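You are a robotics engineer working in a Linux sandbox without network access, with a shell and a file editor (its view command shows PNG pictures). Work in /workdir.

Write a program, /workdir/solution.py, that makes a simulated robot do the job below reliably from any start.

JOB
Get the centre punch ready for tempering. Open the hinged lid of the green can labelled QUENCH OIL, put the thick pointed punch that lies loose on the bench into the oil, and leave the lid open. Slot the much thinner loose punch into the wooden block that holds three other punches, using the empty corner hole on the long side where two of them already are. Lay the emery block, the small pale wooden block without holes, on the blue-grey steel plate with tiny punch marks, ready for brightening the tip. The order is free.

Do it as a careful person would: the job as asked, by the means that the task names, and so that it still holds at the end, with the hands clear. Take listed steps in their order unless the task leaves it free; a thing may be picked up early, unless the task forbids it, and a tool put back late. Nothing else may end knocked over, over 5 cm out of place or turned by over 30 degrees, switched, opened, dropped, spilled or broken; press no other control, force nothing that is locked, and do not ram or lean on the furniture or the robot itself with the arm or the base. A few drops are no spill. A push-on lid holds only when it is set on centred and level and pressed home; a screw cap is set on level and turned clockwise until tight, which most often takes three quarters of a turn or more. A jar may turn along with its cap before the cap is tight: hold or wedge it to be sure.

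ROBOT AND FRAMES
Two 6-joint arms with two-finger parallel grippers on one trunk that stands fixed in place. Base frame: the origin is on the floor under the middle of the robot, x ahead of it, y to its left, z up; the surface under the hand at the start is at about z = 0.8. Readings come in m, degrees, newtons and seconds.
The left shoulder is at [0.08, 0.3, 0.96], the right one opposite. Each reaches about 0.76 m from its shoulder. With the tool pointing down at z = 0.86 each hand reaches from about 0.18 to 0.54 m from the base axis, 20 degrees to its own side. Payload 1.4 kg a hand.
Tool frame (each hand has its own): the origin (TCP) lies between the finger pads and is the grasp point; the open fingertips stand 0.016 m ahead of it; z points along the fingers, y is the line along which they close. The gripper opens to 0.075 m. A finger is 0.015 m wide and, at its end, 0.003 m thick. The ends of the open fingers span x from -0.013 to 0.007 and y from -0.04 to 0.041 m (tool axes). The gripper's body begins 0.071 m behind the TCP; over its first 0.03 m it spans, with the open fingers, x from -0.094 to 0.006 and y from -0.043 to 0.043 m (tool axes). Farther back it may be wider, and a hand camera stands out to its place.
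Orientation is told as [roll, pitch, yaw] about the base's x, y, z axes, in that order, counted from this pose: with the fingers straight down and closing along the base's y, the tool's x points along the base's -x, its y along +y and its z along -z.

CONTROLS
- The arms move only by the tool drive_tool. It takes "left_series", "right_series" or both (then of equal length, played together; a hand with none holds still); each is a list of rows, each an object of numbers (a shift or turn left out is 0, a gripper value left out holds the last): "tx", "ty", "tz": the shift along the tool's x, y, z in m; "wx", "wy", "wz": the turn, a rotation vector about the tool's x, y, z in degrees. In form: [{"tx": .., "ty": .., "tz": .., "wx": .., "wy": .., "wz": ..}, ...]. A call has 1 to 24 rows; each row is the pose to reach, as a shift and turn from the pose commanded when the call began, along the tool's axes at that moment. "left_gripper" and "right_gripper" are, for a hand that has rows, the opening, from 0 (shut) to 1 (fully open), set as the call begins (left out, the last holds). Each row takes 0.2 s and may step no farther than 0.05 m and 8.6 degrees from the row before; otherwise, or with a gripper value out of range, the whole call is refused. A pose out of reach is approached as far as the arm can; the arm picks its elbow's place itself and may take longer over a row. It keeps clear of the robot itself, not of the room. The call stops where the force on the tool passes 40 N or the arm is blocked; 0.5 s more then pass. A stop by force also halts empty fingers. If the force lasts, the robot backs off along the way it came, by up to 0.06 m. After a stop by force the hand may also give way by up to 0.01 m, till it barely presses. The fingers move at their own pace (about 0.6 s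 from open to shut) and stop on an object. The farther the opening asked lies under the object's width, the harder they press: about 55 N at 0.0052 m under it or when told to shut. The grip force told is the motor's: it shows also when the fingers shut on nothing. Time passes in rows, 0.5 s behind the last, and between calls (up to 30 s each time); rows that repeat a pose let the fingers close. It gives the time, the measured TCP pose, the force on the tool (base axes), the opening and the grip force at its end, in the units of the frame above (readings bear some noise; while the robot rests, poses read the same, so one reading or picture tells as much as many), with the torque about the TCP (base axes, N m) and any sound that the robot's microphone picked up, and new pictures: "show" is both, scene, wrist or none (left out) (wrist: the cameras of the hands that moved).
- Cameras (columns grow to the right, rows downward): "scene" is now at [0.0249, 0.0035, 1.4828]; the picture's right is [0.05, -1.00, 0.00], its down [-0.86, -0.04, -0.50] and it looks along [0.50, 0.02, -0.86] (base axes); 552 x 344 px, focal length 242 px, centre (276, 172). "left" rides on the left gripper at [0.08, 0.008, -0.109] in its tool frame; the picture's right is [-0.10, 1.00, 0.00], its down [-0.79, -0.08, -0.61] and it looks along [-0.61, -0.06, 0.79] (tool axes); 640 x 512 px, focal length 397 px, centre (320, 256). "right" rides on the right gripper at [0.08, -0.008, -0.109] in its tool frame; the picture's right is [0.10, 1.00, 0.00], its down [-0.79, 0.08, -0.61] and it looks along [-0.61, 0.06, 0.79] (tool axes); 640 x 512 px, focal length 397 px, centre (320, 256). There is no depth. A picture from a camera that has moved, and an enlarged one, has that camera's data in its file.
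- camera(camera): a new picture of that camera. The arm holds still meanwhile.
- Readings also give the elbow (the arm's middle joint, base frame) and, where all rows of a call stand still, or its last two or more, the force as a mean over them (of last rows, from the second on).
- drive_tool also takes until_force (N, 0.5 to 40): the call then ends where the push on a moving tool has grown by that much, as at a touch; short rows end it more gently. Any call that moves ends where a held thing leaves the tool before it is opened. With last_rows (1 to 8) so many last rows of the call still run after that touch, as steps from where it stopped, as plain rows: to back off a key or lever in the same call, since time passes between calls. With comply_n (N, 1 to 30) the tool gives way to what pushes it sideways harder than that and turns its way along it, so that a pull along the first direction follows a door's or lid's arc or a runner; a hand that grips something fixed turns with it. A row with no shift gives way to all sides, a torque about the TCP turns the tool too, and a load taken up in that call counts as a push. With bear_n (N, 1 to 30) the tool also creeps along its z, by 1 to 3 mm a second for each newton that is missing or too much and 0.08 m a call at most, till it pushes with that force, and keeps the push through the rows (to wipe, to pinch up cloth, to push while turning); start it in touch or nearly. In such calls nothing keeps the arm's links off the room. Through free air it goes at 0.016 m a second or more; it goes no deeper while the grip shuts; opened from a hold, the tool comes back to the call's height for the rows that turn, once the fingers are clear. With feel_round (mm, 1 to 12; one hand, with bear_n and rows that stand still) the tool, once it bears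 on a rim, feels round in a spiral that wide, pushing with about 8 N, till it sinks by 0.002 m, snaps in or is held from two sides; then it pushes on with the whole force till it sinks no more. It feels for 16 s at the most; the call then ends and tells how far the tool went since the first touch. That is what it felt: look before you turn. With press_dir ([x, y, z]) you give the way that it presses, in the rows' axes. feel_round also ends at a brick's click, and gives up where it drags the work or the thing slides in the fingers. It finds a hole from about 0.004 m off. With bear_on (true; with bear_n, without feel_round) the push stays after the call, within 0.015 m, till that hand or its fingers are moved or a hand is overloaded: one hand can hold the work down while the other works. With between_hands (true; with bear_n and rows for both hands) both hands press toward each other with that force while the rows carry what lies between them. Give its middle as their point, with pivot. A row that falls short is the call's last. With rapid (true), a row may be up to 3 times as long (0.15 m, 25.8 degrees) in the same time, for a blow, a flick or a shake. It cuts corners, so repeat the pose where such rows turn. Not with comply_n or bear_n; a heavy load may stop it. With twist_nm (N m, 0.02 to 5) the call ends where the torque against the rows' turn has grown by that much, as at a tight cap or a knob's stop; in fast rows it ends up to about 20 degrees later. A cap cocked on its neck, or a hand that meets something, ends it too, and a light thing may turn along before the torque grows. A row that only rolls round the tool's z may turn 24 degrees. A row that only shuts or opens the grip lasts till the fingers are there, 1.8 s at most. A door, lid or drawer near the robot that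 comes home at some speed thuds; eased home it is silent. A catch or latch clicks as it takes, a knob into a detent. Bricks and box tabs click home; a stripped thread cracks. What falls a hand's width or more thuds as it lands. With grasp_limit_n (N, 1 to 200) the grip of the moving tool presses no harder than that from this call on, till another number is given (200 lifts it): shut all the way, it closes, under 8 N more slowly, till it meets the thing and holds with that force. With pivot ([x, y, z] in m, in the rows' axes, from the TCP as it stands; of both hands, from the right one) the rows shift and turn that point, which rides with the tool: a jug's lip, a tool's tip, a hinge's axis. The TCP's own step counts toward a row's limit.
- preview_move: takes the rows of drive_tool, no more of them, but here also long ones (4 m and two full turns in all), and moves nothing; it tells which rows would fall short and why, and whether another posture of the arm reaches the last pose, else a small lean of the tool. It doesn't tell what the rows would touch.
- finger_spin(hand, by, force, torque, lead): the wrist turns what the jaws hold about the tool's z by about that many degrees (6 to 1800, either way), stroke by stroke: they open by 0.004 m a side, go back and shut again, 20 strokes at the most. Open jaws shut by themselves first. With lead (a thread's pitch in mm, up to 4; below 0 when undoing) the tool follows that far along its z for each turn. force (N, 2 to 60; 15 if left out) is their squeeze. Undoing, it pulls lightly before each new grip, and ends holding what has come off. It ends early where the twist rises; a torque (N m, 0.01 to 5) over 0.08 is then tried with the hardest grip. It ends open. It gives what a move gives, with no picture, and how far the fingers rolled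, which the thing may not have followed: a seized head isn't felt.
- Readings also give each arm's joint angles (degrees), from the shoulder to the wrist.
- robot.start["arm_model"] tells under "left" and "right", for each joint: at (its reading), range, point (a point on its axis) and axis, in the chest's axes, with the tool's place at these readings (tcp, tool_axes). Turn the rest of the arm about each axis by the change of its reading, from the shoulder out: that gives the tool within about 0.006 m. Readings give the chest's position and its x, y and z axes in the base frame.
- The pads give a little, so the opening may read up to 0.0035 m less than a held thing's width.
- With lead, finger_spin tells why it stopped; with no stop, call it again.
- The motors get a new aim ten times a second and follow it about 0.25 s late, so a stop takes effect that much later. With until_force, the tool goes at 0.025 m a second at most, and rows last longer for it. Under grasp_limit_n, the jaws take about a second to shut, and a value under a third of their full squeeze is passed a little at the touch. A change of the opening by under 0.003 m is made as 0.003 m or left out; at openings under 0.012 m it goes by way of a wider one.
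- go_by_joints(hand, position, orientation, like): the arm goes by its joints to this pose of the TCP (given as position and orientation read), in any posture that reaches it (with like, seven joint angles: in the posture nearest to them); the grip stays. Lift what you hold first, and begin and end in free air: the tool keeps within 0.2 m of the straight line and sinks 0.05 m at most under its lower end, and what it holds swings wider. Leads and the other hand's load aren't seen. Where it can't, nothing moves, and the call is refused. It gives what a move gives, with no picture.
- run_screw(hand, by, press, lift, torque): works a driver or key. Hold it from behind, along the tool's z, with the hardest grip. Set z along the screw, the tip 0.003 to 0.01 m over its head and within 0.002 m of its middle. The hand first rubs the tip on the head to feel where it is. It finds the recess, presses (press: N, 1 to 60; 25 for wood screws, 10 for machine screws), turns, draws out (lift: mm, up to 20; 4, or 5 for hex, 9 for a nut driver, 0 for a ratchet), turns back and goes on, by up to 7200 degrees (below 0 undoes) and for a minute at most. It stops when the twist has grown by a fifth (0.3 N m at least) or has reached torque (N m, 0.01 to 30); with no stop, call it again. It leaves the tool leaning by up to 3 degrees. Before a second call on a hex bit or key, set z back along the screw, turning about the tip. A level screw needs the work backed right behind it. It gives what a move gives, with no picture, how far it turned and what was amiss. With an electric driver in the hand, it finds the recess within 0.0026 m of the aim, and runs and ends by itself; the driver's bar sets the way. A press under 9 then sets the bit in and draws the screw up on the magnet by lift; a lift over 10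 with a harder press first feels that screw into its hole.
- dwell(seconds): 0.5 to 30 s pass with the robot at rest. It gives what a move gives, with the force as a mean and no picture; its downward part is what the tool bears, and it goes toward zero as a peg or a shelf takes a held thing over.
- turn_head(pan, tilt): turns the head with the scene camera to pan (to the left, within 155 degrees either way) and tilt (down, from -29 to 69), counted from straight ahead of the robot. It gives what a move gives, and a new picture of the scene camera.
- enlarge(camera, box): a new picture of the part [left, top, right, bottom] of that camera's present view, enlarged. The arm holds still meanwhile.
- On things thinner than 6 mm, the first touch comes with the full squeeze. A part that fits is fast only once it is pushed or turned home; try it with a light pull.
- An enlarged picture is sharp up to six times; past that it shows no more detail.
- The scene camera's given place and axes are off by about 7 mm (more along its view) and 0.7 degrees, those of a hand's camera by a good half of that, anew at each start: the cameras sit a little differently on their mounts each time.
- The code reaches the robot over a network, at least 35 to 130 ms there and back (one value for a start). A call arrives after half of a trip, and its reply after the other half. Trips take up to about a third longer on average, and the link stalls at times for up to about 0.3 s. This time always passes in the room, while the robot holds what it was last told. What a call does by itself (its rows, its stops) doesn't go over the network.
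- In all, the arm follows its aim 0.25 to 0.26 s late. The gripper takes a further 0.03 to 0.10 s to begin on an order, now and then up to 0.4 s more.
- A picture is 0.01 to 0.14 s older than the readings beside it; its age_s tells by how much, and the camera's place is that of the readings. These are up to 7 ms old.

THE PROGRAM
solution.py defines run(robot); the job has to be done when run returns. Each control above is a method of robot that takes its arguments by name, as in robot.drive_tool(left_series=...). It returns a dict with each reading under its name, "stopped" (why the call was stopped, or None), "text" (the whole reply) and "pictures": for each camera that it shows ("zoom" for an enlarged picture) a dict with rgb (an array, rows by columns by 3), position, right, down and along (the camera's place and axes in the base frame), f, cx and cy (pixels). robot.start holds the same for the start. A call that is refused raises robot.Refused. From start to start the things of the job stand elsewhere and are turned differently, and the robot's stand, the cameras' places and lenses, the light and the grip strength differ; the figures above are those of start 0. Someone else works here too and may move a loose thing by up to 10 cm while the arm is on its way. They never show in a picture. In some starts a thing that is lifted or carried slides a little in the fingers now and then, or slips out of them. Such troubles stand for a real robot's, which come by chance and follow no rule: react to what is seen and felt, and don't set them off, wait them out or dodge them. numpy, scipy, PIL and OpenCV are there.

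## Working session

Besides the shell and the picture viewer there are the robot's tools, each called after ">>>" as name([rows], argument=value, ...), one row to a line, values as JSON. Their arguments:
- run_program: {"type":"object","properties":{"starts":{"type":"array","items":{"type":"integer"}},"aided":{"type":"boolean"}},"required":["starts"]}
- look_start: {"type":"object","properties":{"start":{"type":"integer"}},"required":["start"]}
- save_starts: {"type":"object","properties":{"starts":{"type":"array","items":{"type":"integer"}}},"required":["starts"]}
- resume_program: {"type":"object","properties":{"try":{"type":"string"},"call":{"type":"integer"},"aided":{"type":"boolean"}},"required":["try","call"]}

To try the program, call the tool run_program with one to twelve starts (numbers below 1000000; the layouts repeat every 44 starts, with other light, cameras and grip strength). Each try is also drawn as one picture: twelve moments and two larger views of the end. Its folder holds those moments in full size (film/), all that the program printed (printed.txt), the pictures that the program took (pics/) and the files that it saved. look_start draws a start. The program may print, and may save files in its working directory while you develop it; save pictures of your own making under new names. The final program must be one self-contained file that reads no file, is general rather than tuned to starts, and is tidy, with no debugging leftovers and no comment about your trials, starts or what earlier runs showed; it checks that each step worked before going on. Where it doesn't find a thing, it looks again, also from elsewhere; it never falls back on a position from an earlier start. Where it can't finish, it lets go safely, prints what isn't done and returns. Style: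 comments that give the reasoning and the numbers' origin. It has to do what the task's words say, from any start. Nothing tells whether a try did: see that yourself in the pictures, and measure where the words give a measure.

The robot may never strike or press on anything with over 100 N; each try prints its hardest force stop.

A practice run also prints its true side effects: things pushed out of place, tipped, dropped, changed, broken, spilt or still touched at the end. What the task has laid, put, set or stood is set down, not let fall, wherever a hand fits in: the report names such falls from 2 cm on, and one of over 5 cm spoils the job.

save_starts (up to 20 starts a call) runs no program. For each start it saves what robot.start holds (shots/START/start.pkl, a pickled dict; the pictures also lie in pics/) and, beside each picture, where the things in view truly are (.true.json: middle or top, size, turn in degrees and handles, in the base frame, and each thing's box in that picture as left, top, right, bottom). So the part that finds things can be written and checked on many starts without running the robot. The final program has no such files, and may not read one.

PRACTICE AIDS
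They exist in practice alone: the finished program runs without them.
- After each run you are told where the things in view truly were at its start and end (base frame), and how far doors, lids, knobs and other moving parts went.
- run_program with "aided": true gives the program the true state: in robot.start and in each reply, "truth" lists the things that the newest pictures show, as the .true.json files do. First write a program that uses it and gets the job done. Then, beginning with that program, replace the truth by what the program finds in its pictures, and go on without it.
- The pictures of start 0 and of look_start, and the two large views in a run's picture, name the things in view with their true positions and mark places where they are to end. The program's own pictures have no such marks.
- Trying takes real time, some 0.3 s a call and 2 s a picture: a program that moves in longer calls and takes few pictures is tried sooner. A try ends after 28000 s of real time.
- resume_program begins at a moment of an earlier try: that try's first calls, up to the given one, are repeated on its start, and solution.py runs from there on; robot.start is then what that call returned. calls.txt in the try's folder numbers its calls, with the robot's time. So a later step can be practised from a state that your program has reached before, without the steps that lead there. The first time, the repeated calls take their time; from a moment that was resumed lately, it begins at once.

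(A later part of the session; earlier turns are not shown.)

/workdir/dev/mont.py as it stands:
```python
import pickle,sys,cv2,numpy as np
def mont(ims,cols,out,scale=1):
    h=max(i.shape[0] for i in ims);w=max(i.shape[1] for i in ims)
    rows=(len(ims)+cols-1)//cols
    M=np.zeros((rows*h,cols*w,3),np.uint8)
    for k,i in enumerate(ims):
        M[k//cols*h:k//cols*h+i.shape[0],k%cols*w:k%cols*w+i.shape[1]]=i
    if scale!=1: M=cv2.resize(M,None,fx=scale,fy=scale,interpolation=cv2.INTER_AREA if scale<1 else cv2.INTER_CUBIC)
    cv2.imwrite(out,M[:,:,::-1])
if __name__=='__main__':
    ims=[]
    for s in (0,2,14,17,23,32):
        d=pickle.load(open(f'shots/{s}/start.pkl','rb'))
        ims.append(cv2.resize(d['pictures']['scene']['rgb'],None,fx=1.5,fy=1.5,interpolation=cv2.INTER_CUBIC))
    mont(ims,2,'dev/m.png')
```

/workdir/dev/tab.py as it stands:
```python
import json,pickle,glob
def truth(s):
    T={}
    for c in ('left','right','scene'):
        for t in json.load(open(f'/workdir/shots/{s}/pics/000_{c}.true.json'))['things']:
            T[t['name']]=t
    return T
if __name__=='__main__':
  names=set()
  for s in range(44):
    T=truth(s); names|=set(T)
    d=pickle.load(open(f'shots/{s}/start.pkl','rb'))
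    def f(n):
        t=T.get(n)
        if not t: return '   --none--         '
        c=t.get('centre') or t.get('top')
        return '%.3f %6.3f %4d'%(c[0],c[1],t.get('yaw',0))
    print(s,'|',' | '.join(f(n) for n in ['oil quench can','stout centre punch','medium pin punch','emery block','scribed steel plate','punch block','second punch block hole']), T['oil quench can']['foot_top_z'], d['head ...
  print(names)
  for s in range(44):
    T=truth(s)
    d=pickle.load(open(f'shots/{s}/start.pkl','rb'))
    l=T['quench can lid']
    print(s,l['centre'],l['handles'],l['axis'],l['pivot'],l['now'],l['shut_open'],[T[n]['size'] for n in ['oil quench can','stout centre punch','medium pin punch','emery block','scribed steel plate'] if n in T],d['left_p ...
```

```bash
cd /workdir/dev; cat parts/p6_find.py parts/p8_shop.py
```

```text
# ------------------------------------------------------------ finding things

def work_area(bench, kind):
    """Where a thing may lie, as x and y ranges. The plate lies farthest back."""
    return np.array([(bench.x + 0.004, bench.x + WORK_DEPTH + (0.06 if kind == "plate" else 0.0)),
                     (bench.y - bench.detail, bench.y + bench.detail)])


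def front_edge(view):
    """The x at which the bench's even brightness ends toward the robot."""
    plan = Plan(view, BENCH_Z, 0.002, [(0.15, 0.55), (-0.3, 0.4)])
    profile = np.median(np.log(plan.rgb.mean(-1) + 6), 1)
    off = np.flatnonzero(abs(profile - np.median(profile[-50:])) > 0.3)
    return plan.points[off[-1] if len(off) else 0, 0, 0]


def hull(view, corners):
    """Indices of the points that make up a convex piece's outline, and their pixels."""
    pixels = np.clip(view.project(corners), -5000, 5000)
    order = cv2.convexHull(pixels.astype(np.float32), returnPoints=False).ravel()
    return order, pixels[order]


def covered(view, pieces, margin=0.003):
    """The view with these convex pieces, and a margin round them, masked out."""
    mask = np.ones(view.valid.shape, np.uint8)
    for corners in pieces:
        if ((corners - view.position) @ view.axes[:, 2]).max() > 0.02:
            polygon = hull(view, corners)[1].astype(np.int32)
            cv2.fillConvexPoly(mask, polygon, 0)
            cv2.polylines(mask, [polygon], True, 0, int(2 * margin * view.f / norm(corners[0] - view.position)) + 1)
    return replace(view, valid=view.valid & (mask > 0))


def toned(view, bench):
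    """The view as lightness, warmth (red over blue) and greenness, each as the
    log of its ratio to the bare bench, which takes out exposure and colour cast."""
    mix = np.array([[1 / 3, 1, -0.5], [1 / 3, 0, 1], [1 / 3, -1, -0.5]], np.float32)
    tones = blur(np.log(view.rgb.astype(np.float32) + 6) @ mix, 0.6)
    rows, columns = grid(*(np.arange(0, n, 8) for n in view.valid.shape))
    pixels = np.c_[columns, rows]
    depth = view.on_level(pixels, BENCH_Z)[:, 0] - bench.x
    bare = view.valid[rows, columns] & (view.rays(pixels)[:, 2] < -0.3) & (depth > 0.01) & (depth < WORK_DEPTH)
    return replace(view, rgb=tones - np.median(tones[rows, columns][bare if bare.sum() > 50 else ...], 0))


def ramp(value, zero, one):
    return np.clip((value - zero) / (one - zero), 0, 1)


def likeness(kind, tones):
    """How well tones suit a kind of thing, from 0 to 1. Measured against the bench,
    wood has warmth 0.5 and greenness 0.07; the plate warmth -0.2; the can's
    paint greenness 0.06 to 0.11; the punches' steel warmth -0.1 to -0.25."""
    light, warm, green = np.moveaxis(tones, -1, 0)
    if kind in ("emery", "rack"):
        return ramp(warm, 0.2, 0.38) * ramp(green, 0.01, 0.045)
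    if kind == "plate":
        return ramp(warm, 0.02, -0.26) * ramp(green, 0.04, 0.02) * ramp(light, -0.6, -0.35)
    if kind == "can":
        return ramp(green, 0.02, 0.055) * ramp(warm, 0.12, 0.02)
    return ramp(warm, 0.04, -0.22) * ramp(green, 0.06, 0.03)


def ring(radius, z, x=0.0, y=0.0):
    return radius * heading(np.arange(0, 360, 15) * DEG) + [x, y, z]


def corners_of(size, levels=(-0.5, 0.5)):
    return np.stack(grid([-0.5, 0.5], [-0.5, 0.5], levels), 1) * size


# The punches' radius along their length, from the head: the dark shank, then the bright tip.
SHANK = {"thin": [(-0.06, 0.0036), (-0.028, 0.007), (0.014, 0.007)],
         "thick": [(-0.058, 0.006), (-0.026, 0.011), (0.022, 0.011)]}
TIP = {"thin": [(0.06, 0.0018)], "thick": [(0.043, 0.0075), (0.052, 0.0045), (0.058, 0.001)]}
POLISHED_FROM = 0.03    # beyond this the steel mirrors the room, whatever its colour


def pieces(kind, detail=0.0):
    """A thing's convex pieces about its centre, upper ones first, each with how its
    outline counts: any edge, an edge with the bluer side inside, or only as a cover for later pieces."""
    if kind in SHANK:
        shank, tip = (np.concatenate([ring(r, x)[:, ::-1] for x, r in part[kind]]) for part in (SHANK, TIP))
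        return [("steel", np.concatenate([shank, tip]))]
    if kind == "can":
        hinge, axes = lid_frame(Thing(kind, 0, 0, 0), detail)
        knob, lid = (hinge + (middle + np.concatenate([ring(r, h), ring(r, -h)])) @ axes.T for middle, r, h in
                     ((KNOB_MIDDLE, KNOB_RADIUS, KNOB_HALF_HEIGHT), (LID_MIDDLE, LID_RADIUS, 0.002)))
        wall = np.concatenate([ring(CAN_RADIUS, z) for z in (CAN_FLOOR_Z, CAN_RIM_Z)])
        foot = corners_of([CAN_FOOT, CAN_FOOT, 1], [BENCH_Z, CAN_FLOOR_Z])
        return [("edge", piece - BENCH_Z * UP) for piece in (knob, lid, wall, foot)]
    size = np.array(SIZE[kind]) - (0 if kind == "plate" else 0.0015)    # the wooden blocks' edges are eased
    block = [("edge", corners_of(size, [0.5])), ("edge", corners_of(size))]
    if kind != "rack":
        return block
    top = RACK[2] / 2
    standing = [("cover", np.concatenate([ring(0.013, top, x, y), ring(0.02, top + 0.1, x, y)]))
                for x, y in FILLED_HOLES * [1, detail]]
    return standing + [("edge", ring(HOLE_RADIUS, top, x, y)) for x, y in EMPTY_HOLES * [1, detail]] + block


def placed(thing):
    """The thing's pieces where it stands."""
    if thing.kind in SIZE or thing.kind == "can":
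        return [thing.centre + corners @ thing.axes.T for _, corners in pieces(thing.kind, thing.detail)]
    return []


def outline(view, model, centre, axes, spacing=0.003):
    """Points along a model's visible outline, their outward normals in the picture,
    and whether the inside is to be the bluer."""
    points, normals, steel, covers = [], [], [], []
    for role, corners in model:
        corners = centre + corners @ axes.T
        order, pixels = hull(view, corners)
        sides = np.roll(pixels, -1, 0) - pixels
        outward = unit(sides[:, ::-1] * [1, -1] + 1e-9)
        outward *= np.sign(((pixels - pixels.mean(0)) * outward).sum())
        if role != "cover":
            length = np.r_[0, np.cumsum(norm(sides))]
            marks = np.arange(0, length[-1], spacing * view.f / norm(centre - view.position))
            along = np.stack([np.interp(marks, length, column) for column in corners[np.r_[order, order[0]]].T], 1)
            free = np.ones(len(marks), bool)
            for polygon, faces in covers:
                free &= ((view.project(along)[:, None] - polygon) * faces).sum(-1).max(-1) > 0.5
            points.append(along[free])
            normals.append(outward[np.searchsorted(length, marks[free], "right") - 1])
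            steel.append((role == "steel") & ((along[free] - centre) @ axes[:, 0] < POLISHED_FROM))
        covers.append((pixels, outward))
    return np.concatenate(points), np.concatenate(normals), np.concatenate(steel)


# The support that an outline has by chance on the bare bench.
CHANCE = 0.2


def fit(view, model, centre, axes, freedoms, reach):
    """Move a model by up to about `reach` till its outline lies on the toned view's edges.
    Each freedom is a shift and a turn that move it by about a metre. Returns its
    centre and axes, the edges' support (0 to 1) and the share of it in view."""
    trials = np.stack(grid(*[np.arange(-2, 3)] * len(freedoms)), 1)
    valid = cv2.erode(view.valid.astype(np.uint8), np.ones((3, 3), np.uint8), borderValue=0)
    for step in np.geomspace(reach / 3, 0.0003, int(np.log(reach / 0.0009) / np.log(1.6)) + 2):
        points, normals, steel = outline(view, model, centre, axes, max(0.003, 1.5 * step))
        moves = step * (freedoms[:, None, :3] + np.cross(freedoms[:, None, 3:], points - centre))
        pixels = view.project(points)
        pixels = pixels + np.tensordot(trials, view.project(points + moves) - pixels, 1)
        across = normals * max(1.3, 0.7 * step * view.f / norm(centre - view.position))
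        jump = sample(view.rgb, pixels + across) - sample(view.rgb, pixels - across)
        jump = np.where(steel, np.maximum(3 * jump[..., 1] + 0.5 * abs(jump[..., 0]), 0), np.sqrt(jump**2 @ np.float32([1, 1.7, 6])))
        seen = sample(valid, pixels) > 0
        support = np.where(seen, jump / (jump + 0.2), CHANCE)
        best = (support.mean(1) - 1e-4 * norm(trials)).argmax()
        change = step * trials[best] @ freedoms
        centre, axes = centre + change[:3], Rotation.from_rotvec(change[3:]).as_matrix() @ axes
    return centre, axes, support[best][seen[best]].mean() if seen[best].any() else 0.0, seen[best].mean()


def blobs(view, kind, area, count):
    """Places and yaws (up to half a turn) where a patch of the kind's colour and size stands alone."""
    cell, levels = 0.002, [BENCH_Z + 0.008]
    if kind == "can":
        cell, levels, size = 0.004, [CAN_FLOOR_Z + 0.01, LID_Z], (0.1, 0.1)
    elif kind in SHANK:
        size = (0.095, SIZE[kind][1])
    else:
        cell, levels, size = 0.003, [BENCH_Z + share * SIZE[kind][2] for share in (0.1, 1)], SIZE[kind][:2]
    plans = [Plan(view, z, cell, area) for z in levels]
    like = np.min([np.where(plan.valid, likeness(kind, plan.rgb), 0.25) for plan in plans], 0).astype(np.float32)
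    offsets = np.arange(-30, 31) * cell
    yaws = np.arange(0, 180, 180 if kind == "can" else 10) * DEG
    responses = []
    for yaw in yaws:
        along, across = np.moveaxis(np.stack(np.meshgrid(offsets, offsets, indexing="ij"), -1) @ turn(2, yaw)[:2, :2], -1, 0)
        inside, *flanks = (cv2.filter2D(like, -1, patch / patch.sum(), borderType=cv2.BORDER_CONSTANT) for patch in (
            (abs(along) < size[0] / 2) & (abs(across - middle) < half) for middle, half in
            ((0, size[1] / 2), (0.6 * size[1] + 0.005, 0.004), (-0.6 * size[1] - 0.005, 0.004))))
        responses.append(inside - np.max(flanks, 0))
    response, which = np.max(responses, 0), np.argmax(responses, 0)
    for _ in range(count):
        _, best, _, (j, i) = cv2.minMaxLoc(response)
        if best < 0.12:
            return
        yield plans[0].points[i, j], yaws[which[i, j]]
        cv2.circle(response, (j, i), int(max(size) / 2 / cell), 0, -1)


def share_like(view, kind, points):
    """The mean likeness at those of the points that are in view, or None."""
    pixels = view.project(points)
    seen = sample(view.valid.astype(np.uint8), pixels) > 0
    return likeness(kind, sample(view.rgb, pixels))[seen].mean() if seen.any() else None


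def colour_lead(view, thing, centre, axes):
    """How much better the colours suit the thing inside its outline than next to it."""
    kind, flanks = thing.kind, []
    if kind == "can":
        inside = np.concatenate([ring(0.03, z - BENCH_Z) for z in (0.82, 0.84, 0.94, 0.96)])
    elif kind == "rack":    # wood shows in the empty holes only
        inside = np.concatenate([ring(0.008, RACK[2] / 2, x, y) for x, y in EMPTY_HOLES * [1, thing.detail]])
    elif kind in SHANK:
        radius, along = SIZE[kind][1] / 2, np.linspace(-0.04, 0.015, 8)
        inside = np.concatenate([ring(0.8 * radius, x)[:, ::-1] for x in along])
        side = unit(np.cross(axes[:, 0], view.position - centre)) @ axes
        flanks = [np.outer(along, [1, 0, 0]) + sign * (radius + 0.005) * side for sign in (1, -1)]
    else:
        inside = np.stack(grid(np.linspace(-0.45, 0.45, 11), np.linspace(-0.44, 0.44, 9), [0.5]), 1) * SIZE[kind]
        flanks = [np.stack(grid([end], np.linspace(-0.3, 0.3, 5), [0]), 1) * SIZE[kind] for end in (-0.7, 0.7)]
    inside, *flanks = (share_like(view, kind, centre + probes @ axes.T) or 0.0 for probes in [inside] + flanks)
    return inside - (np.mean(flanks) if flanks else 0.0)


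def tip_brightness(view, kind, centre, axes):
    """By how much a punch's tip end is lighter than its head end; the tips are polished."""
    probes = np.concatenate([ring(0.3 * SIZE[kind][1], x)[:, ::-1] for x in np.arange(0.026, 0.053, 0.004)])
    tip, head = (sample(view.rgb, view.project(centre + sign * probes @ axes.T))[:, 0].mean() for sign in (1, -1))
    return np.clip(tip - head, -1, 0.5)


# Real things score 0.7 to 1; the brush, the wax tin and stains stay well below.
LEAST_SCORE = {"can": 0.62, "rack": 0.68, "emery": 0.75, "plate": 0.55, "thick": 0.6, "thin": 0.6}


def refined(view, thing, reach, lift=0.0, least_share=0.55):
    """A thing fitted to a toned view, `lift` above the bench: its score and the thing."""
    # It slides and turns on the bench. Its distance is left free as well, as the
    # camera's height is uncertain, and is then put right along the line of sight.
    start = thing.centre + lift * UP
    freedoms = np.array([[1, 0, 0, 0, 0, 0], [0, 1, 0, 0, 0, 0], [0, 0, 0, 0, 0, 20],
                         [*(start - view.position) * 3, 0, 0, 0]])
    centre, axes, support, share = fit(view, pieces(thing.kind, thing.detail), start, thing.axes, freedoms, reach)
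    score = support + 0.3 * colour_lead(view, thing, centre, axes)
    if thing.kind in SHANK:
        score += 0.15 * tip_brightness(view, thing.kind, centre, axes)
    x, y, _ = view.on_level(view.project(centre), start[2])
    return score * (share > least_share), replace(thing, x=x, y=y, yaw=np.arctan2(axes[1, 0], axes[0, 0]))


def best_fit(view, guesses, reach, **options):
    return max((refined(view, guess, reach, **options) for guess in guesses), key=lambda f: f[0], default=(0.0, None))


def confirm(view, thing, reach=0.009, **options):
    """The thing as the view shows it near its known pose, or None."""
    score, seen = max((refined(view, thing, r, **options) for r in (reach / 2, reach, 2 * reach)), key=lambda f: f[0])
    NOTE('confirm',thing.kind,score,(seen.centre-thing.centre)[:2]*1e3,wrap(seen.yaw-thing.yaw)/DEG)  #DEV
    return seen if score > LEAST_SCORE[thing.kind] else None


def find(view, kind, area, known=None, **options):
    """The best match for a kind of thing, in the area or where it was known to be, or None."""
    guesses = [replace(known, kind=kind)] if known else []
    for spot, yaw in blobs(view, kind, area, 1 if kind == "can" else 3):
        if kind == "can":   # first the wall, then the square foot, then the knob's side of it
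            can = refined(view, Thing(kind, *spot[:2], 0.0), 0.025)[1]
            can = best_fit(view, [replace(can, yaw=a) for a in np.arange(0, 90, 18) * DEG], 0.009)[1]
            guesses += [replace(can, yaw=can.yaw + a) for a in np.arange(0, 360, 90) * DEG]
        elif kind == "rack":
            guesses += [Thing(kind, *spot[:2], yaw + a, side) for a in (0, np.pi) for side in (1, -1)]
        elif kind in SHANK:     # the stout part's middle lies 0.008 m behind the punch's
            guesses += [Thing(kind, *(spot + 0.008 * heading(a))[:2], a) for a in (yaw, yaw + np.pi)]
        else:
            guesses.append(Thing(kind, *spot[:2], yaw))
    score, thing = best_fit(view, guesses, 0.004 if kind == "can" else 0.012, **options)
    NOTE('find',kind,score,thing and np.array([thing.x,thing.y,wrap(thing.yaw)/DEG]))  #DEV
    return thing if score > LEAST_SCORE[kind] else None


def lid_angle(view, can):
    """How far the lid is open, or None if the view doesn't tell. Let go, it either
    falls shut or stands at 75 degrees or more."""
    def support(angle, count):
        model = pieces("can", angle)[:count]
        *_, edges, share = fit(view, model, can.centre, can.axes, np.eye(6)[:2], 0.002)
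        return edges * (share > 0.5)

    angles = np.arange(75, 106, 3) * DEG
    knob, standing = support(0.0, 1), [support(angle, 2) for angle in angles]
    mouth = np.median(sample(view.rgb, view.project(can.at(0, 0, LID_Z) + ring(0.03, 0)))[:, 0])
    NOTE('lid',knob,max(standing),angles[np.argmax(standing)]/DEG,mouth)  #DEV
    # A shut lid is nearly as light as the bench (-0.1 to -0.3) and its knob has a support
    # of 0.6. The oil, or a standing lid before it, is dark (-0.7 or less); that lid's support is 0.5.
    if mouth > -0.47:
        return 0.0 if knob > 0.45 else None
    return angles[np.argmax(standing)] if max(standing) > 0.4 else None


def hole_filled(view, rack):
    """Whether something stands in the goal hole, or None if the hole is out of view."""
    probes = goal_hole(rack) + np.concatenate([ring(r, 0) for r in (0.004, 0.008, 0.011)])
    if (sample(view.valid.astype(np.uint8), view.project(probes)) > 0).mean() < 0.9:
        return None
    NOTE('hole',share_like(view, "rack", probes))  #DEV
    return share_like(view, "rack", probes) < 0.8


def measured_hold(view, hold, pos, rot):
    """Where a thing lies in the fingers, from the hand's own view. It can only
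    slide and turn between the pads."""
    freedoms = np.array([[*rot[:, 0], 0, 0, 0], [*rot[:, 2], 0, 0, 0], [0, 0, 0, *20 * rot[:, 1]], [*0.3 * rot[:, 1], 0, 0, 0]])
    model = [("edge", corners) for _, corners in pieces(hold.kind)]
    centre, axes, support, share = fit(view, model, pos + rot @ hold.centre, rot @ hold.axes, freedoms, 0.009)
    return Hold(hold.kind, (centre - pos) @ rot, rot.T @ axes), support


# ------------------------------------------------------- looking and moving

# Swung out to the side, the arm leaves the head camera a free view of the bench.
PARK = np.array([-65, -10, 100, 50, 90, 0]) * DEG
HEAD_PAN, HEAD_TILT = 5, 52


class Workplace:
    """The robot at the bench: its arms, its chart and what it knows of the things."""

    def __init__(self, robot):
        self.robot = robot
        self.arms = {hand: Arm(robot, hand) for hand in HANDS}
        self.things = {}
        self.head_error = np.zeros(6)

    def around(self, arm):
        """The shapes that an arm has to keep clear of."""
        return obstacles(self.things, without=[arm.hold.kind] if arm.hold else [])

    def travel(self, arm, goal, margin=0.025):
        """By a free way to joint angles, once the other arm is out of the way."""
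        for other in self.arms.values():
            if other is not arm:
                self.park(other)
        self.go(arm, goal, margin)

    def go(self, arm, goal, margin=0.025):
        path = route(arm.chain, arm.q, goal, arm.gap, self.around(arm), arm.hold and arm.hold.points, margin)
        arm.trim = np.zeros(6)
        stop = arm.follow(path[1:], 0.14 if arm.hold else 0.2)
        if stop:
            raise Trouble(f"the {arm.hand} arm was stopped on its way: {stop}")
        if not arm.hold:
            arm.learn_drag()

    def park(self, arm):
        if abs(arm.q - PARK).max() > 12 * DEG:
            self.go(arm, PARK)
            arm.grip(FULL_GAP)
            arm.resync()

    def rise(self, arm):
        """From the start, straight up with open fingers, then up at the shoulder and aside."""
        pos, rot = arm.pose
        q, slack = arm.solve(pos + np.linspace(0.01, 0.05, 5)[:, None] * UP, rot)
        q = q[np.logical_and.accumulate(slack > 2 * DEG)]
        if len(q):
            arm.follow(q, 0.15)
        top = arm.q - np.array([0, 25, 0, 0, 0, 0]) * DEG
        arm.follow(top[None], 0.15, opening=0.0)
        arm.follow(np.array([np.r_[top[0], PARK[1:]], PARK]), opening=FULL_GAP)
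        arm.resync()

    def head_tiles(self, points):
        """Enlargements of the head camera that cover these points, as one view."""
        size = np.array(self.head.rgb.shape[1::-1])
        pixels = np.clip(self.head.project(points), 0, size - 1)
        # A focal length of 1150 px gives about 1.3 px to the millimetre on the bench.
        tile = np.round(size * self.head.f / 1150).astype(int)
        low, high = pixels.min(0), pixels.max(0)
        counts = np.ceil((high - low + 1) / (tile - 2)).astype(int)
        steps = [np.linspace(a, b - t, n) if n > 1 else [(a + b - t) / 2] for a, b, t, n in zip(low, high, tile, counts)]
        tiles = []
        for corner in itertools.product(*steps):
            corner = np.clip(np.round(corner), 0, size - tile).astype(int)
            if ((pixels >= corner) & (pixels <= corner + tile)).all(1).any():
                reply = self.robot.enlarge(camera="scene", box=np.r_[corner, corner + tile].tolist())
                tiles.append(reply["pictures"]["zoom"])
        return stitch(tiles, self.head)

    def overview(self):
        """With both arms parked, the head's toned view of the bench and of the can up to its open lid."""
        for arm in self.arms.values():
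            self.park(arm)
        bench, can = self.things["bench"], self.things["can"]
        x, y = grid(*(np.linspace(low, high, 20) for low, high in work_area(bench, "plate") + [[-0.02, -0.02], [0.06, -0.06]]))
        points = np.r_[np.c_[x, y, np.full(len(x), BENCH_Z)], np.concatenate(placed(replace(can, detail=0.0))),
                       np.concatenate(placed(replace(can, detail=LID_STOP)))]
        view = self.head_tiles(points).nudged(self.head_error)
        LOG.append(("overview",pack(view),truth_now(self.robot),{k:dict(vars(t)) for k,t in self.things.items()}))  #DEV
        return toned(view, bench)

    def match(self, view, close):
        """Where on the chart a hand's view lies; if it may be `close`, that is tried first."""
        chart = Plan(self.chart.nudged(self.head_error), BENCH_Z, 0.001)
        return ((close and bench_matches(view, chart, ((12, 16), (4, 12))))
                or bench_matches(view, chart, ((40, 24), (8, 16), (4, 12))))

    def sight(self, arm):
        """A toned look with the hand's camera; the bench in it trims the arm's calibration."""
        view = hide_fingers(arm.look(), *arm.pose, arm.gap)
        if arm.hold:
            pos, rot = arm.pose
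            view = covered(view, [pos + arm.hold.points @ rot.T], 0.004)
        match = self.match(view, True)
        before=arm.pose[0]  #DEV
        if match:
            arm.align(view, *match[:2])
        NOTE('sight',arm.hand,match and len(match[0]),(arm.pose[0]-before)*1e3)  #DEV
        LOG.append(('look',arm.hand,pack(arm.placed(view)),truth_now(self.robot),{k:dict(vars(t)) for k,t in self.things.items()}))  #DEV
        return toned(arm.placed(view), self.things["bench"])

    def hand_views(self, spots):
        """Looks from the hands' cameras at one spot after the other."""
        used = []
        for spot in spots:
            try:
                arm, q = lookout(self.arms.values(), spot, self.things, used)
                self.travel(arm, q)
            except Trouble:
                continue
            view = self.sight(arm)
            used.append(view.position)
            yield view

    def without(self, view, *names):
        """The view with the named things masked out."""
        return covered(view, [piece for name in names if name in self.things for piece in placed(self.things[name])])

    def read_chart(self):
        """Find the bench's edge, the can and the rack on the chart; whether all were there."""
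        chart = self.chart.nudged(self.head_error)
        bench = Thing("bench", front_edge(chart), WORKSPACE[1].mean(), 0.0, np.ptp(WORKSPACE[1]) / 2)
        view = toned(chart, bench)
        can = find(view, "can", work_area(bench, "can"))
        rack = can and find(covered(view, placed(can)), "rack", work_area(bench, "rack"))
        if rack:
            # The bench is free from 0.75 m to the rack's right to 0.29 m to its left.
            self.things = {"bench": replace(bench, y=rack.y - 0.23, detail=0.52), "can": can, "rack": rack}
        return bool(rack)

    def chart_bench(self):
        """Chart the bench with the head camera, turning it if the can or the rack is not in sight."""
        x, y, z = grid(np.arange(0.25, 0.86, 0.03), np.arange(-0.45, 0.65, 0.03), [BENCH_Z, KNOB_Z])
        wanted = (z == BENCH_Z) | ((x > 0.4) & (x < 0.8) & (y > -0.15) & (y < 0.55))
        for pan in (HEAD_PAN, HEAD_PAN + 15, HEAD_PAN - 15):
            self.head = View.of(self.robot.turn_head(pan=pan, tilt=HEAD_TILT)["pictures"]["scene"])
            self.chart = self.head_tiles(np.c_[x, y, z][wanted])
            LOG.append(('chart',pack(self.chart),dict(TRUTH)))  #DEV
            if self.read_chart():
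                return
        raise Trouble("the can and the rack are not to be seen")

    def calibrate_arms(self):
        """Both arms look at the bench from unlike poses. The first looks keep well
        clear of it, as a hand may be 4 cm from where it is read."""
        bench, sightings = self.things["bench"], []
        for arm in self.arms.values():
            centre, first = bench.at(0.25, 0.14 * SIDE[arm.hand], BENCH_Z), len(sightings)
            for seed in range(6):
                have = len(sightings) - first
                if have >= 9:
                    break
                count, room = (3, 0.08) if have < 2 else (10 - have, 0.045)
                poses = viewpoints(arm, obstacles(self.things), room, centre, np.array([0.17, 0.27]), seed)
                for q in tour(arm.q, poses, count):
                    try:
                        self.travel(arm, q, 0.8 * room)
                    except Trouble:
                        continue
                    view = hide_fingers(arm.look(), *arm.pose, arm.gap)
                    match = self.match(view, have >= 2)
                    if match:
                        pixels, points = (part[np.linspace(0, len(part) - 1, 30).astype(int)] for part in match[:2])
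                        sightings.append(Sighting(arm.hand, arm.motor, (pixels - view.centre) / view.f,
                                                  self.chart.nudged(self.head_error).project(points)))
                if len(sightings) > first:
                    self.head_error = calibrate(self.chart, self.arms, sightings)
            NOTE('calib',arm.hand,seed,len(sightings)-first,self.head_error*[1e3,1e3,1e3,57,57,57])  #DEV
            if len(sightings) - first < 4:
                raise Trouble(f"the {arm.hand} hand's camera could not be placed on the bench")

    def prepare(self):
        for arm in self.arms.values():
            self.rise(arm)
        self.chart_bench()
        self.calibrate_arms()
        self.read_chart()
```

```bash
cd /workdir/dev; cat parts/p7_plan.py devlib.py common.py
```

```text
# ------------------------------------------------------------------ planning

LEAST_SLACK = 2 * DEG


def strain(arm, pos, rot, gap, shapes, least_room, ample_room=0.02, **options):
    """Joint angles for tool poses, and a cost for each: none with room to spare
    round the hand and in the joints, infinite where either runs out."""
    pos = np.broadcast_to(pos, rot.shape[:-1])
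    q, slack = arm.solve(pos, rot)
    usable = (slack > LEAST_SLACK) & (q[..., 0] < MOST_INWARD)
    room = np.full(slack.shape, -1.0)
    room[usable] = clearance(arm.chain, q[usable], gap, shapes, **options)
    cost = (np.maximum(1 - slack / (14 * DEG), 0)**2
            + 1.5 * np.maximum((ample_room - room) / (ample_room - least_room), 0)**2)
    return q, np.where(room > least_room, cost, np.inf)


# The middle of the finger pads, where the knob's head is to lie.
KNOB_PINCH = np.array([-0.004, 0, 0.002])
KNOB_GAP = 0.045


def knob_grip(can, angle, spin, tilt):
    """The tool pinching the knob's head across, spun about and tilted from its axis."""
    hinge, axes = lid_frame(can, angle)
    rot = axes @ tool_axes(spin, tilt)
    return hinge + apply(axes, KNOB_MIDDLE) - apply(rot, KNOB_PINCH), rot


def plan_lid(arm, can, shapes, last=100 * DEG):
    """The cheapest way to swing the lid by its knob, as far as the arm can.

    The head is round, so it can spin and tilt between the pads as the lid
    turns; each 5 degrees of the lid may take 10 of either. Returns the cost and
    rows of lid angle, spin and tilt.
    """
    spins, tilts = np.arange(-180, 180, 10) * DEG, np.arange(-50, 101, 10) * DEG
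    spin, tilt = np.meshgrid(spins, tilts, indexing="ij")
    angles = np.linspace(can.detail, last, int(round((last - can.detail) / (5 * DEG))) + 1)
    moves = list(itertools.product((-1, 0, 1), repeat=2))

    def shifted(table, move):
        padded = np.pad(np.roll(table, move[0], 0), [(0, 0), (1, 1)] + [(0, 0)] * (table.ndim - 2),
                        constant_values=np.inf)
        return padded[:, 1 - move[1]:1 - move[1] + len(tilts)]

    def coming_and_going(angle):
        pos, rot = knob_grip(can, angle, spin, tilt)
        around = shapes + can_solids(can) + [lid_solid(can, angle, under=0.02)]
        return strain(arm, pos - 0.04 * rot[..., 2], rot, KNOB_GAP, around, 0.004)[1]

    total, stages, before = coming_and_going(angles[0]), [], None
    for angle in angles:
        around = shapes + can_solids(can) + [lid_solid(can, angle, under=0.02)]
        q, cost = strain(arm, *knob_grip(can, angle, spin, tilt), KNOB_GAP, around, 0.003, 0.012)
        options = [total]
        if before is not None:
            steps = [abs(shifted(before, move) - q).max(-1) for move in moves]
            options = [np.where(step < 25 * DEG, shifted(total, move) + 0.25 * np.hypot(*move), np.inf)
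                       for move, step in zip(moves, steps)]
        total, before = np.min(options, 0) + 0.4 * cost, q
        if not np.isfinite(total).any():
            break
        stages.append((total, np.argmin(options, 0)))
    while stages and not np.isfinite(total := stages[-1][0] + coming_and_going(angles[len(stages) - 1])).any():
        stages.pop()
    if len(stages) < 2:
        return np.inf, np.zeros((1, 3))
    i, j = np.unravel_index(total.argmin(), total.shape)
    rows = []
    for angle, (_, choice) in reversed(list(zip(angles, stages))):
        rows.append((angle, spins[i], tilts[j]))
        move = moves[choice[i, j]]
        i, j = (i - move[0]) % len(spins), j - move[1]
    return total.min(), np.unwrap(rows[::-1], axis=0)


def plan_rim_lift(arm, can, shapes, last=104 * DEG):
    """The cheapest way to lift the lid by its edge and push it over from beneath.

    The lid overhangs the wall by 3 mm. The shut fingers, held flat like a
    chisel, touch the wall below it, slide up, slip in over the rim and follow
    the lid's arc. Returns the cost and the tool's poses: off the wall, at the
    wall, lifting, two steps in, along the arc, and drawn back.
    """
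    bearing, dip, roll, swing = grid(np.arange(-75, 76, 5) * DEG, np.array([0, 8, 16]) * DEG,
                                     np.array([-90, 90]) * DEG, np.arange(-30, 31, 15) * DEG)
    outward = heading(can.yaw + bearing)

    def tool(tip, share=0.0):
        rot = tool_axes(can.yaw + bearing + np.pi + share * swing, np.pi / 2 - dip * (1 - share)) @ turn(2, roll)
        return tip - FINGERTIP_Z * rot[..., 2], rot

    # The tip's distance from the wall and its height over the rim. It is aimed
    # into the wall to keep in touch, and high as the lid weighs it down by 7 mm.
    poses = [tool(can.at(0, 0, CAN_RIM_Z + up) + (CAN_RADIUS + out) * outward) for out, up in (
        (0.03, -0.014), (0.0, -0.014), (-0.002, 0.017), (-0.007, 0.023), (-0.018, 0.029))]
    costs = [strain(arm, *pose, 0.0, shapes, 0.01)[1] for pose in poses]
    on_lid = LID_MIDDLE + 0.025 * heading(bearing) - [0, 0, 0.005]
    for share in np.linspace(0, 1, 12):
        angle = 24 * DEG + share * (last - 24 * DEG)
        hinge, axes = lid_frame(can, angle)
        poses.append(tool(hinge + on_lid @ axes.T, share))
        # The fingers are to touch the lid, so it is checked a little farther open.
        around = shapes + can_solids(can) + [lid_solid(can, angle + 8 * DEG, over=0.02)]
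        costs.append(strain(arm, *poses[-1], 0.0, around, 0.002, 0.008)[1])
    pos, rot = poses[-1]
    poses.append((pos - 0.05 * rot[..., 2], rot))
    costs.append(strain(arm, *poses[-1], 0.0, around, 0.002, 0.008)[1])
    cost = 0.4 * np.sum(costs, 0) + (bearing / (50 * DEG))**2 + abs(swing) + dip
    return cost.min(), [np.array(part)[:, cost.argmin()] for part in zip(*poses)]


@dataclass
class Hold:
    """Where a held thing's middle and axes lie in the tool's axes; one or many."""
    kind: str
    centre: np.ndarray
    axes: np.ndarray

    def tool(self, centre, axes):
        """The tool's pose that puts the thing at this one."""
        rot = axes @ flip(self.axes)
        return centre - apply(rot, self.centre), rot

    def __getitem__(self, index):
        return Hold(self.kind, self.centre[index], self.axes[index])

    @property
    def points(self):
        along, across, up = grid(np.linspace(-0.5, 0.5, 7), [-0.5, 0.5], [-0.5, 0.5])
        return self.centre[..., None, :] + (np.c_[along, across, up] * SIZE[self.kind]) @ flip(self.axes)


# Per thing: the fingertips' height over the bench, and the grip's places along it, from the middle.
TAKE_HEIGHT = {"thin": 0.002, "thick": 0.003, "emery": 0.005}
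TAKE_SHIFTS = {"thin": np.arange(-0.02, 0.016, 0.005), "thick": np.arange(-0.035, 0.021, 0.011),
               "emery": np.arange(-0.036, 0.037, 0.012)}
LIFT = 0.06 * UP
# The fingers open this much more than the thing's width to let it go.
RELEASE_PLAY = 0.022


@dataclass
class Berth:
    """The tool's pose at a set-down, the way in (reversed) and the empty hand's way out."""
    pos: np.ndarray
    rot: np.ndarray
    entry: np.ndarray
    exit: np.ndarray
    final: bool


@dataclass
class Transfer:
    cost: float
    arm: Arm = None
    hold: Hold = None
    berth: Berth = None


def cheapest(transfers):
    return min(transfers, key=lambda transfer: transfer.cost, default=Transfer(np.inf))


def all_holds(kind):
    """The ways to hold a lying thing across its width, and their costs."""
    way, pitch, shift = grid([0, np.pi], np.arange(-30, 53, 5) * DEG, TAKE_SHIFTS[kind])
    rot = tool_axes(way, pitch)
    pos = np.outer(shift, [1, 0, 0]) - apply(rot, [-0.002, 0, 0.011])
    pos[:, 2] = TAKE_HEIGHT[kind] - SIZE[kind][2] / 2 - (finger_points(0.0) @ flip(rot))[..., 2].min(-1)
    return Hold(kind, -apply(flip(rot), pos), flip(rot)), 0.5 * (pitch / (50 * DEG))**2 + 0.5 * (shift / 0.035)**2


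def handling(arm, pos, rot, gap, shapes):
    """The cost of bringing the tool down to a lying thing, and up again."""
    cost = strain(arm, pos, rot, gap, shapes, 0.004, 0.015, tips_on_bench=True)[1]
    for share in (0.5, 1):
        live = np.isfinite(cost)
        cost[live] += 0.5 * strain(arm, pos[live] + share * LIFT, rot[live], gap, shapes, 0.004, 0.015)[1]
    return cost


def takes(arm, holds, thing, shapes):
    """For each hold the best way to come by it: cost, opening and the tool's pose.
    The fingers may come in askew; as they shut, they turn the thing to fit."""
    pos, square = holds.tool(thing.centre, thing.axes)
    options = []
    for skew, (play, extra) in itertools.product(np.array([0, -12, 12, -24, 24]) * DEG, ((0.03, 0.0), (0.016, 1.5))):
        # About 0.035 m of a finger's width lies beside the thing.
        gap = min(SIZE[thing.kind][1] / np.cos(skew) + 0.035 * np.tan(abs(skew)) + play, FULL_GAP)
        rot = turn(2, skew) @ square
        cost = extra + 6 * abs(skew) + handling(arm, pos, rot, gap, shapes)
        if skew:
            turned = pos[:, None] + holds.points @ flip(rot)
            cost[np.min([shape(turned).min(-1) for shape in shapes], 0) < 0.003] = np.inf
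        options.append((cost, np.full(len(cost), gap), pos, rot))
    best = np.argmin([option[0] for option in options], 0), np.arange(len(pos))
    return [np.array(part)[best] for part in zip(*options)]


def upright(spin, tilt, down):
    """A punch's axes when it stands: tip down (1) or head down (-1), tilted in the fingers' plane."""
    return turn(2, spin) @ turn(1, tilt + down * np.pi / 2)


def berths(kind, things):
    """Where a thing may be let go: its middle and axes, the way back out, and a cost."""
    half = SIZE[kind][0] / 2
    if kind == "emery":
        plate = things["plate"]
        skew, along, across = grid(np.arange(-180, 180, 10) * DEG, [-0.015, 0, 0.015], [-0.008, 0, 0.008])
        centre = plate.at(0, 0, BENCH_Z + SIZE["plate"][2] + SIZE[kind][2] / 2) + np.c_[along, across] @ plate.axes.T[:2]
        cost = 1.5 * np.sin(skew)**2 + abs(along) / 0.01 + abs(across) / 0.005
        return centre, turn(2, plate.yaw + skew), np.tile(0.045 * UP, (len(cost), 1)), cost
    if kind == "thin":
        # Head down it stands like the others. The hole's play allows 16 degrees.
        spin, tilt, down, short = grid(np.arange(-180, 180, 10) * DEG, np.array([-7, 0, 7]) * DEG, [-1, 1], [0, 0.007])
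        axes = upright(spin, tilt, down)
        rise = -down[:, None] * axes[..., 0]
        depth = RACK_TOP_Z - HOLE_FLOOR_Z
        centre = goal_hole(things["rack"]) - depth / 2 * UP + (half - depth / 2 + short)[:, None] * rise
        return centre, axes, (depth + 0.02 - short)[:, None] * rise, 6.0 * (down > 0) + 6 * abs(tilt) + 100 * short
    spin, tilt, down, depth = grid(np.arange(-180, 180, 15) * DEG, np.arange(-24, 25, 12) * DEG, [-1, 1],
                                   np.arange(0.06, 0.13, 0.015))
    axes = upright(spin, tilt, down)
    rise = -down[:, None] * axes[..., 0]
    centre = things["can"].at(0, 0, CAN_RIM_Z) - np.outer(depth / 2, UP) + (half - depth / 2)[:, None] * rise
    return centre, axes, np.outer(depth + 0.02, UP), abs(tilt) + 30 * (0.13 - depth)


def plan_berth(arm, holds, hold_cost, things):
    """The best of the holds together with its set-down at the thing's goal."""
    kind = holds.kind
    shapes = obstacles(things, without=[kind])
    holds, hold_cost = holds[np.isfinite(hold_cost)], hold_cost[np.isfinite(hold_cost)]
    centre, axes, entry, cost = berths(kind, things)
    pos, rot = holds[:, None].tool(centre, axes)
    cost = hold_cost[:, None] + cost
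    gap = SIZE[kind][1] + RELEASE_PLAY
    # Reach is quick to check; the room is then checked for the likeliest only.
    for step in (0, entry):
        cost = np.where(arm.solve(pos + step, rot)[1] > LEAST_SLACK, cost, np.inf)
    ranked = np.argsort(cost, axis=None)[:np.isfinite(cost).sum()]
    best = Transfer(np.inf)
    for first in range(0, len(ranked), 1500):
        i, j = np.unravel_index(ranked[first:first + 1500], cost.shape)
        if cost[i[0], j[0]] > best.cost:
            break
        p, r = pos[i, j], rot[i, j]
        away = entry[j] if kind == "emery" else 0.015 * UP - 0.06 * r[..., 2]
        total = cost[i, j] + strain(arm, p, r, gap, shapes, 0.003, 0.01)[1]
        for step in (entry[j] / 2, entry[j], away):
            live = np.isfinite(total)
            total[live] += 0.4 * strain(arm, (p + step)[live], r[live], gap, shapes, 0.003, 0.015)[1]
        k = total.argmin()
        if total[k] < best.cost:
            best = Transfer(total[k], arm, holds[i[k]], Berth(p[k], r[k], entry[j[k]], away[k], True))
    return best


def free_spots(kind, things, eye):
    """Poses on the bench where a thing can lie clear of the others and in the
    head camera's sight: middles, axes, and a cost for the way there."""
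    bench, thing = things["bench"], things[kind]
    x, y, yaw = grid(bench.x + np.arange(0.08, 0.33, 0.04), bench.y + np.arange(-0.42, 0.43, 0.04), np.arange(0, 360, 20) * DEG)
    centre, axes = np.c_[x, y, np.full(len(x), thing.centre[2])], turn(2, yaw)
    body = centre[:, None] + np.linspace(-0.06, 0.06, 5)[:, None] * axes[:, None, :, 0]
    sight_lines = body[:, :, None] + np.linspace(0.04, 0.3, 8)[:, None] * unit(eye - body)[:, :, None]
    usable = body[..., 0].min(1) > bench.x + 0.04
    for shape in obstacles(things, without=[kind]):
        usable &= (shape(body).min(1) > 0.045) & (shape(sight_lines).min((1, 2)) > 0.01)
    return centre[usable], axes[usable], 3 * norm(centre - thing.centre)[usable]


def plan_aside(arm, hold, spots, shapes):
    """The transfer that lays a thing at the cheapest of the spots."""
    centre, axes, cost = spots
    pos, rot = hold.tool(centre, axes)
    cost = cost + handling(arm, pos, rot, SIZE[hold.kind][1] + RELEASE_PLAY, shapes)
    if not np.isfinite(cost).any():
        return Transfer(np.inf)
    k = cost.argmin()
    return Transfer(cost[k], arm, hold, Berth(pos[k], rot[k], LIFT, LIFT, False))


# Laying a thing down and taking it anew is worth this much strain.
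RELAY_COST = 3.0


def plan_transfer(arms, kind, things, eye, then=None):
    """The best way to take a thing to its goal; where no one hold serves well, to a
    spot from which another does. With `then`, the things as they will stand by the
    time it goes to its goal, only such a spot is looked for."""
    shapes = obstacles(things, without=[kind])
    holds, base = all_holds(kind)
    costs = {arm: base + takes(arm, holds, things[kind], shapes)[0] for arm in arms}
    options = [] if then else [plan_berth(arm, holds, cost, things) for arm, cost in costs.items()]
    if cheapest(options).cost > RELAY_COST + 2:
        later = then or things
        centre, axes, way = free_spots(kind, later, eye)
        # Unlike holds are tried: from either end, in three ranges of pitch.
        groups = list(itertools.product(arms, np.array_split(np.arange(len(base)), 6)))
        onward = np.full(len(way), np.inf)
        for arm, group in groups:
            last = plan_berth(arm, holds[group], base[group], later)
            if last.arm:
                onward = np.minimum(onward, last.cost + handling(
                    arm, *last.hold.tool(centre, axes), SIZE[kind][1] + 0.03, obstacles(later, without=[kind])))
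        usable = np.isfinite(onward)
        for arm, group in groups:
            k = group[costs[arm][group].argmin()]
            if np.isfinite(costs[arm][k]):
                spots = centre[usable], axes[usable], (RELAY_COST + costs[arm][k] + way + onward)[usable]
                options.append(plan_aside(arm, holds[k], spots, shapes))
    return cheapest(options)



import pickle
LOG=[]; TRUTH={}
class Spy:
    def __init__(s,r): s.r=r; s.start=r.start; s.Refused=r.Refused; s.n=0; s.note(r.start); CALLS.append(s)
    def note(s,rep):
        for t in rep.get('truth') or []: TRUTH[t['name']]=t
        return rep
    def __getattr__(s,name):
        def f(**k):
            s.n+=1
            return s.note(getattr(s.r,name)(**k))
        return f
def truth_now(robot): return dict(TRUTH)
def pack(v):
    return dict(jpg=cv2.imencode('.png',v.rgb)[1],valid=np.packbits(v.valid),position=v.position,axes=v.axes,f=v.f,centre=v.centre)
def unpack_view(d):
    rgb=cv2.imdecode(d['jpg'],1)
    return View(rgb,np.unpackbits(d['valid'])[:rgb.shape[0]*rgb.shape[1]].reshape(rgb.shape[:2])>0,d['position'],d['axes'],d['f'],d['centre'])
def things_from(T):
    W={}
    for k,n in (('thin','medium pin punch'),('thick','stout centre punch'),('emery','emery block'),('plate','scribed steel plate')):
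        if n in T: W[k]=Thing(k,*T[n]['centre'][:2],T[n]['yaw']*DEG)
    if 'oil quench can' in T: W['can']=Thing('can',*T['oil quench can']['centre'][:2],(T['oil quench can']['yaw']-90)*DEG,T['quench can lid']['now']*DEG if 'quench can lid' in T else 0.0)
    if 'punch block' in T: W['rack']=Thing('rack',*T['punch block']['centre'][:2],(T['punch block']['yaw']+90)*DEG,-1.0)
    if 'rack' in W:
        W['bench']=Thing('bench',W['rack'].x-0.2,W['rack'].y-0.23,0.0,0.52)
    return W
def dev_things(robot): return things_from(TRUTH)
def save_state(job,path):
    pickle.dump(dict(arms={h:dict({k:getattr(a,k) for k in ('offset','sag','mount','aim','drag','lead')},ch=vars(a.chain)) for h,a in job.arms.items()},chart=pack(job.chart),head=pack(job.head),head_error=job.head_error,
       things={k:vars(t) for k,t in job.things.items()},truth=dict(TRUTH),n=job.robot.n),open(path,'wb'))
def load_state(job,path):
    d=pickle.load(open(path,'rb'))
    for h,a in job.arms.items(): vars(a).update(d['arms'][h]); vars(a.chain).update(a.ch)
    job.chart=unpack_view(d['chart']); job.head=unpack_view(d['head']); job.head_error=d['head_error']
    job.things={k:Thing(**t) for k,t in d['things'].items()}; TRUTH.update(d['truth'])
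np.set_printoptions(suppress=True,linewidth=200,precision=3)
QUIET=set()
def NOTE(tag,*a):
    def f(x):
        if isinstance(x,np.ndarray): return '['+' '.join('%.3g'%v if abs(v)<1 and tag=='find' else '%.1f'%v for v in x)+']'
        if isinstance(x,(float,np.floating)): return '%.3g'%x
        return str(x)
    NOTES.append('%d %s '%(CALLS[0].n if CALLS else 0,tag)+' '.join(f(x) for x in a))
NOTES=[]; CALLS=[]
NAME={'thin':'medium pin punch','thick':'stout centre punch','emery':'emery block'}
def dev_off(job):
    T=things_from(TRUTH); return np.mean([job.things[k].centre-T[k].centre for k in ('can','rack')],0)*[1,1,0]
def dev_err(job):
    if not TRUTH: return ''
    T=things_from(TRUTH); o=dev_off(job)
    return 'off %s '%(o[:2]*1e3).round(0)+' '.join('%s %.0f,%.0f,%.0f'%(k,*((t.centre-T[k].centre-o)[:2]*1e3),wrap(t.yaw-T[k].yaw,np.pi if k in('emery','plate') else 2*np.pi)/DEG) for k,t in job.things.items() if k in T and k!='bench')
def dev_hold(job,arm,hold):
    if not TRUTH: return ''
    job.robot.camera(camera='scene'); t=TRUTH[NAME[hold.kind]]; P,R=arm.pose; A=R@hold.axes
    return 'true err %s yaw/tilt %s %s (model elev %.0f)'%(((t['centre']+dev_off(job)-P-R@hold.centre)*1e3).round(0),t.get('yaw'),t.get('tilt'),np.arcsin(A[2,0])/DEG)
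def dev_lid(job):
    if not TRUTH: return ''
    job.robot.camera(camera='scene'); return TRUTH['quench can lid']['now'],TRUTH['oil quench can']['centre']
def finish():
    open('notes.txt','w').write('\n'.join(NOTES)+'\n'); pickle.dump(LOG,open('log.pkl','wb'))
import sys,glob,json,pickle,time
sys.path.insert(0,'/workdir/dev')
import numpy as np
def source():
    return ''.join(open(f).read() for f in sorted(glob.glob('/workdir/dev/parts/p*.py'))+['/workdir/dev/devlib.py'])
import os
_n='sol_all_%d'%os.getpid()
open(f'/tmp/{_n}.py','w').write(source())
sys.path.insert(0,'/tmp'); sys.dont_write_bytecode=True
exec(f'from {_n} import *'); SOL=sys.modules[_n]; os.remove(f'/tmp/{_n}.py')
from tab import truth
from mont import mont
def layout(s): return things_from(truth(s%44))
class FakeRobot:
    def __init__(s,n=0): s.start=pickle.load(open(f'/workdir/shots/{n}/start.pkl','rb'))
def runlog(run): return pickle.load(open(f'/workdir/runs/{run}/log.pkl','rb'))
def chart_of(run):
    e=[e for e in runlog(run) if e[0]=='chart'][0]; return unpack_view(e[1]),things_from(e[2])
RUNS=['015_start%d'%s for s in (17,32,39,10,2,31,14,26)]+['012_start0','014_start24']
def pic(path):
    d=json.load(open(path[:-4]+'.json')); d['rgb']=cv2.imread(path)[:,:,::-1].copy(); return d
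def restitch(run):
    fs=sorted(glob.glob(f'/workdir/runs/{run}/pics/*_zoom.png')); n0=int(os.path.basename(fs[0])[:3])
    fs=[f for k,f in enumerate(fs) if int(os.path.basename(f)[:3])==n0+k]
    return stitch([pic(f) for f in fs],View.of(pic(f'/workdir/runs/{run}/pics/{n0-1:03d}_scene.png')))
def draw(im,view,thing,col=(255,255,0),lift=0):
    P,N,D=outline(view,pieces(thing.kind,thing.detail),thing.centre+lift*UP,thing.axes)
    for p in np.round(view.project(P)).astype(int):
        if 0<=p[0]<im.shape[1] and 0<=p[1]<im.shape[0]: im[p[1],p[0]]=col
```

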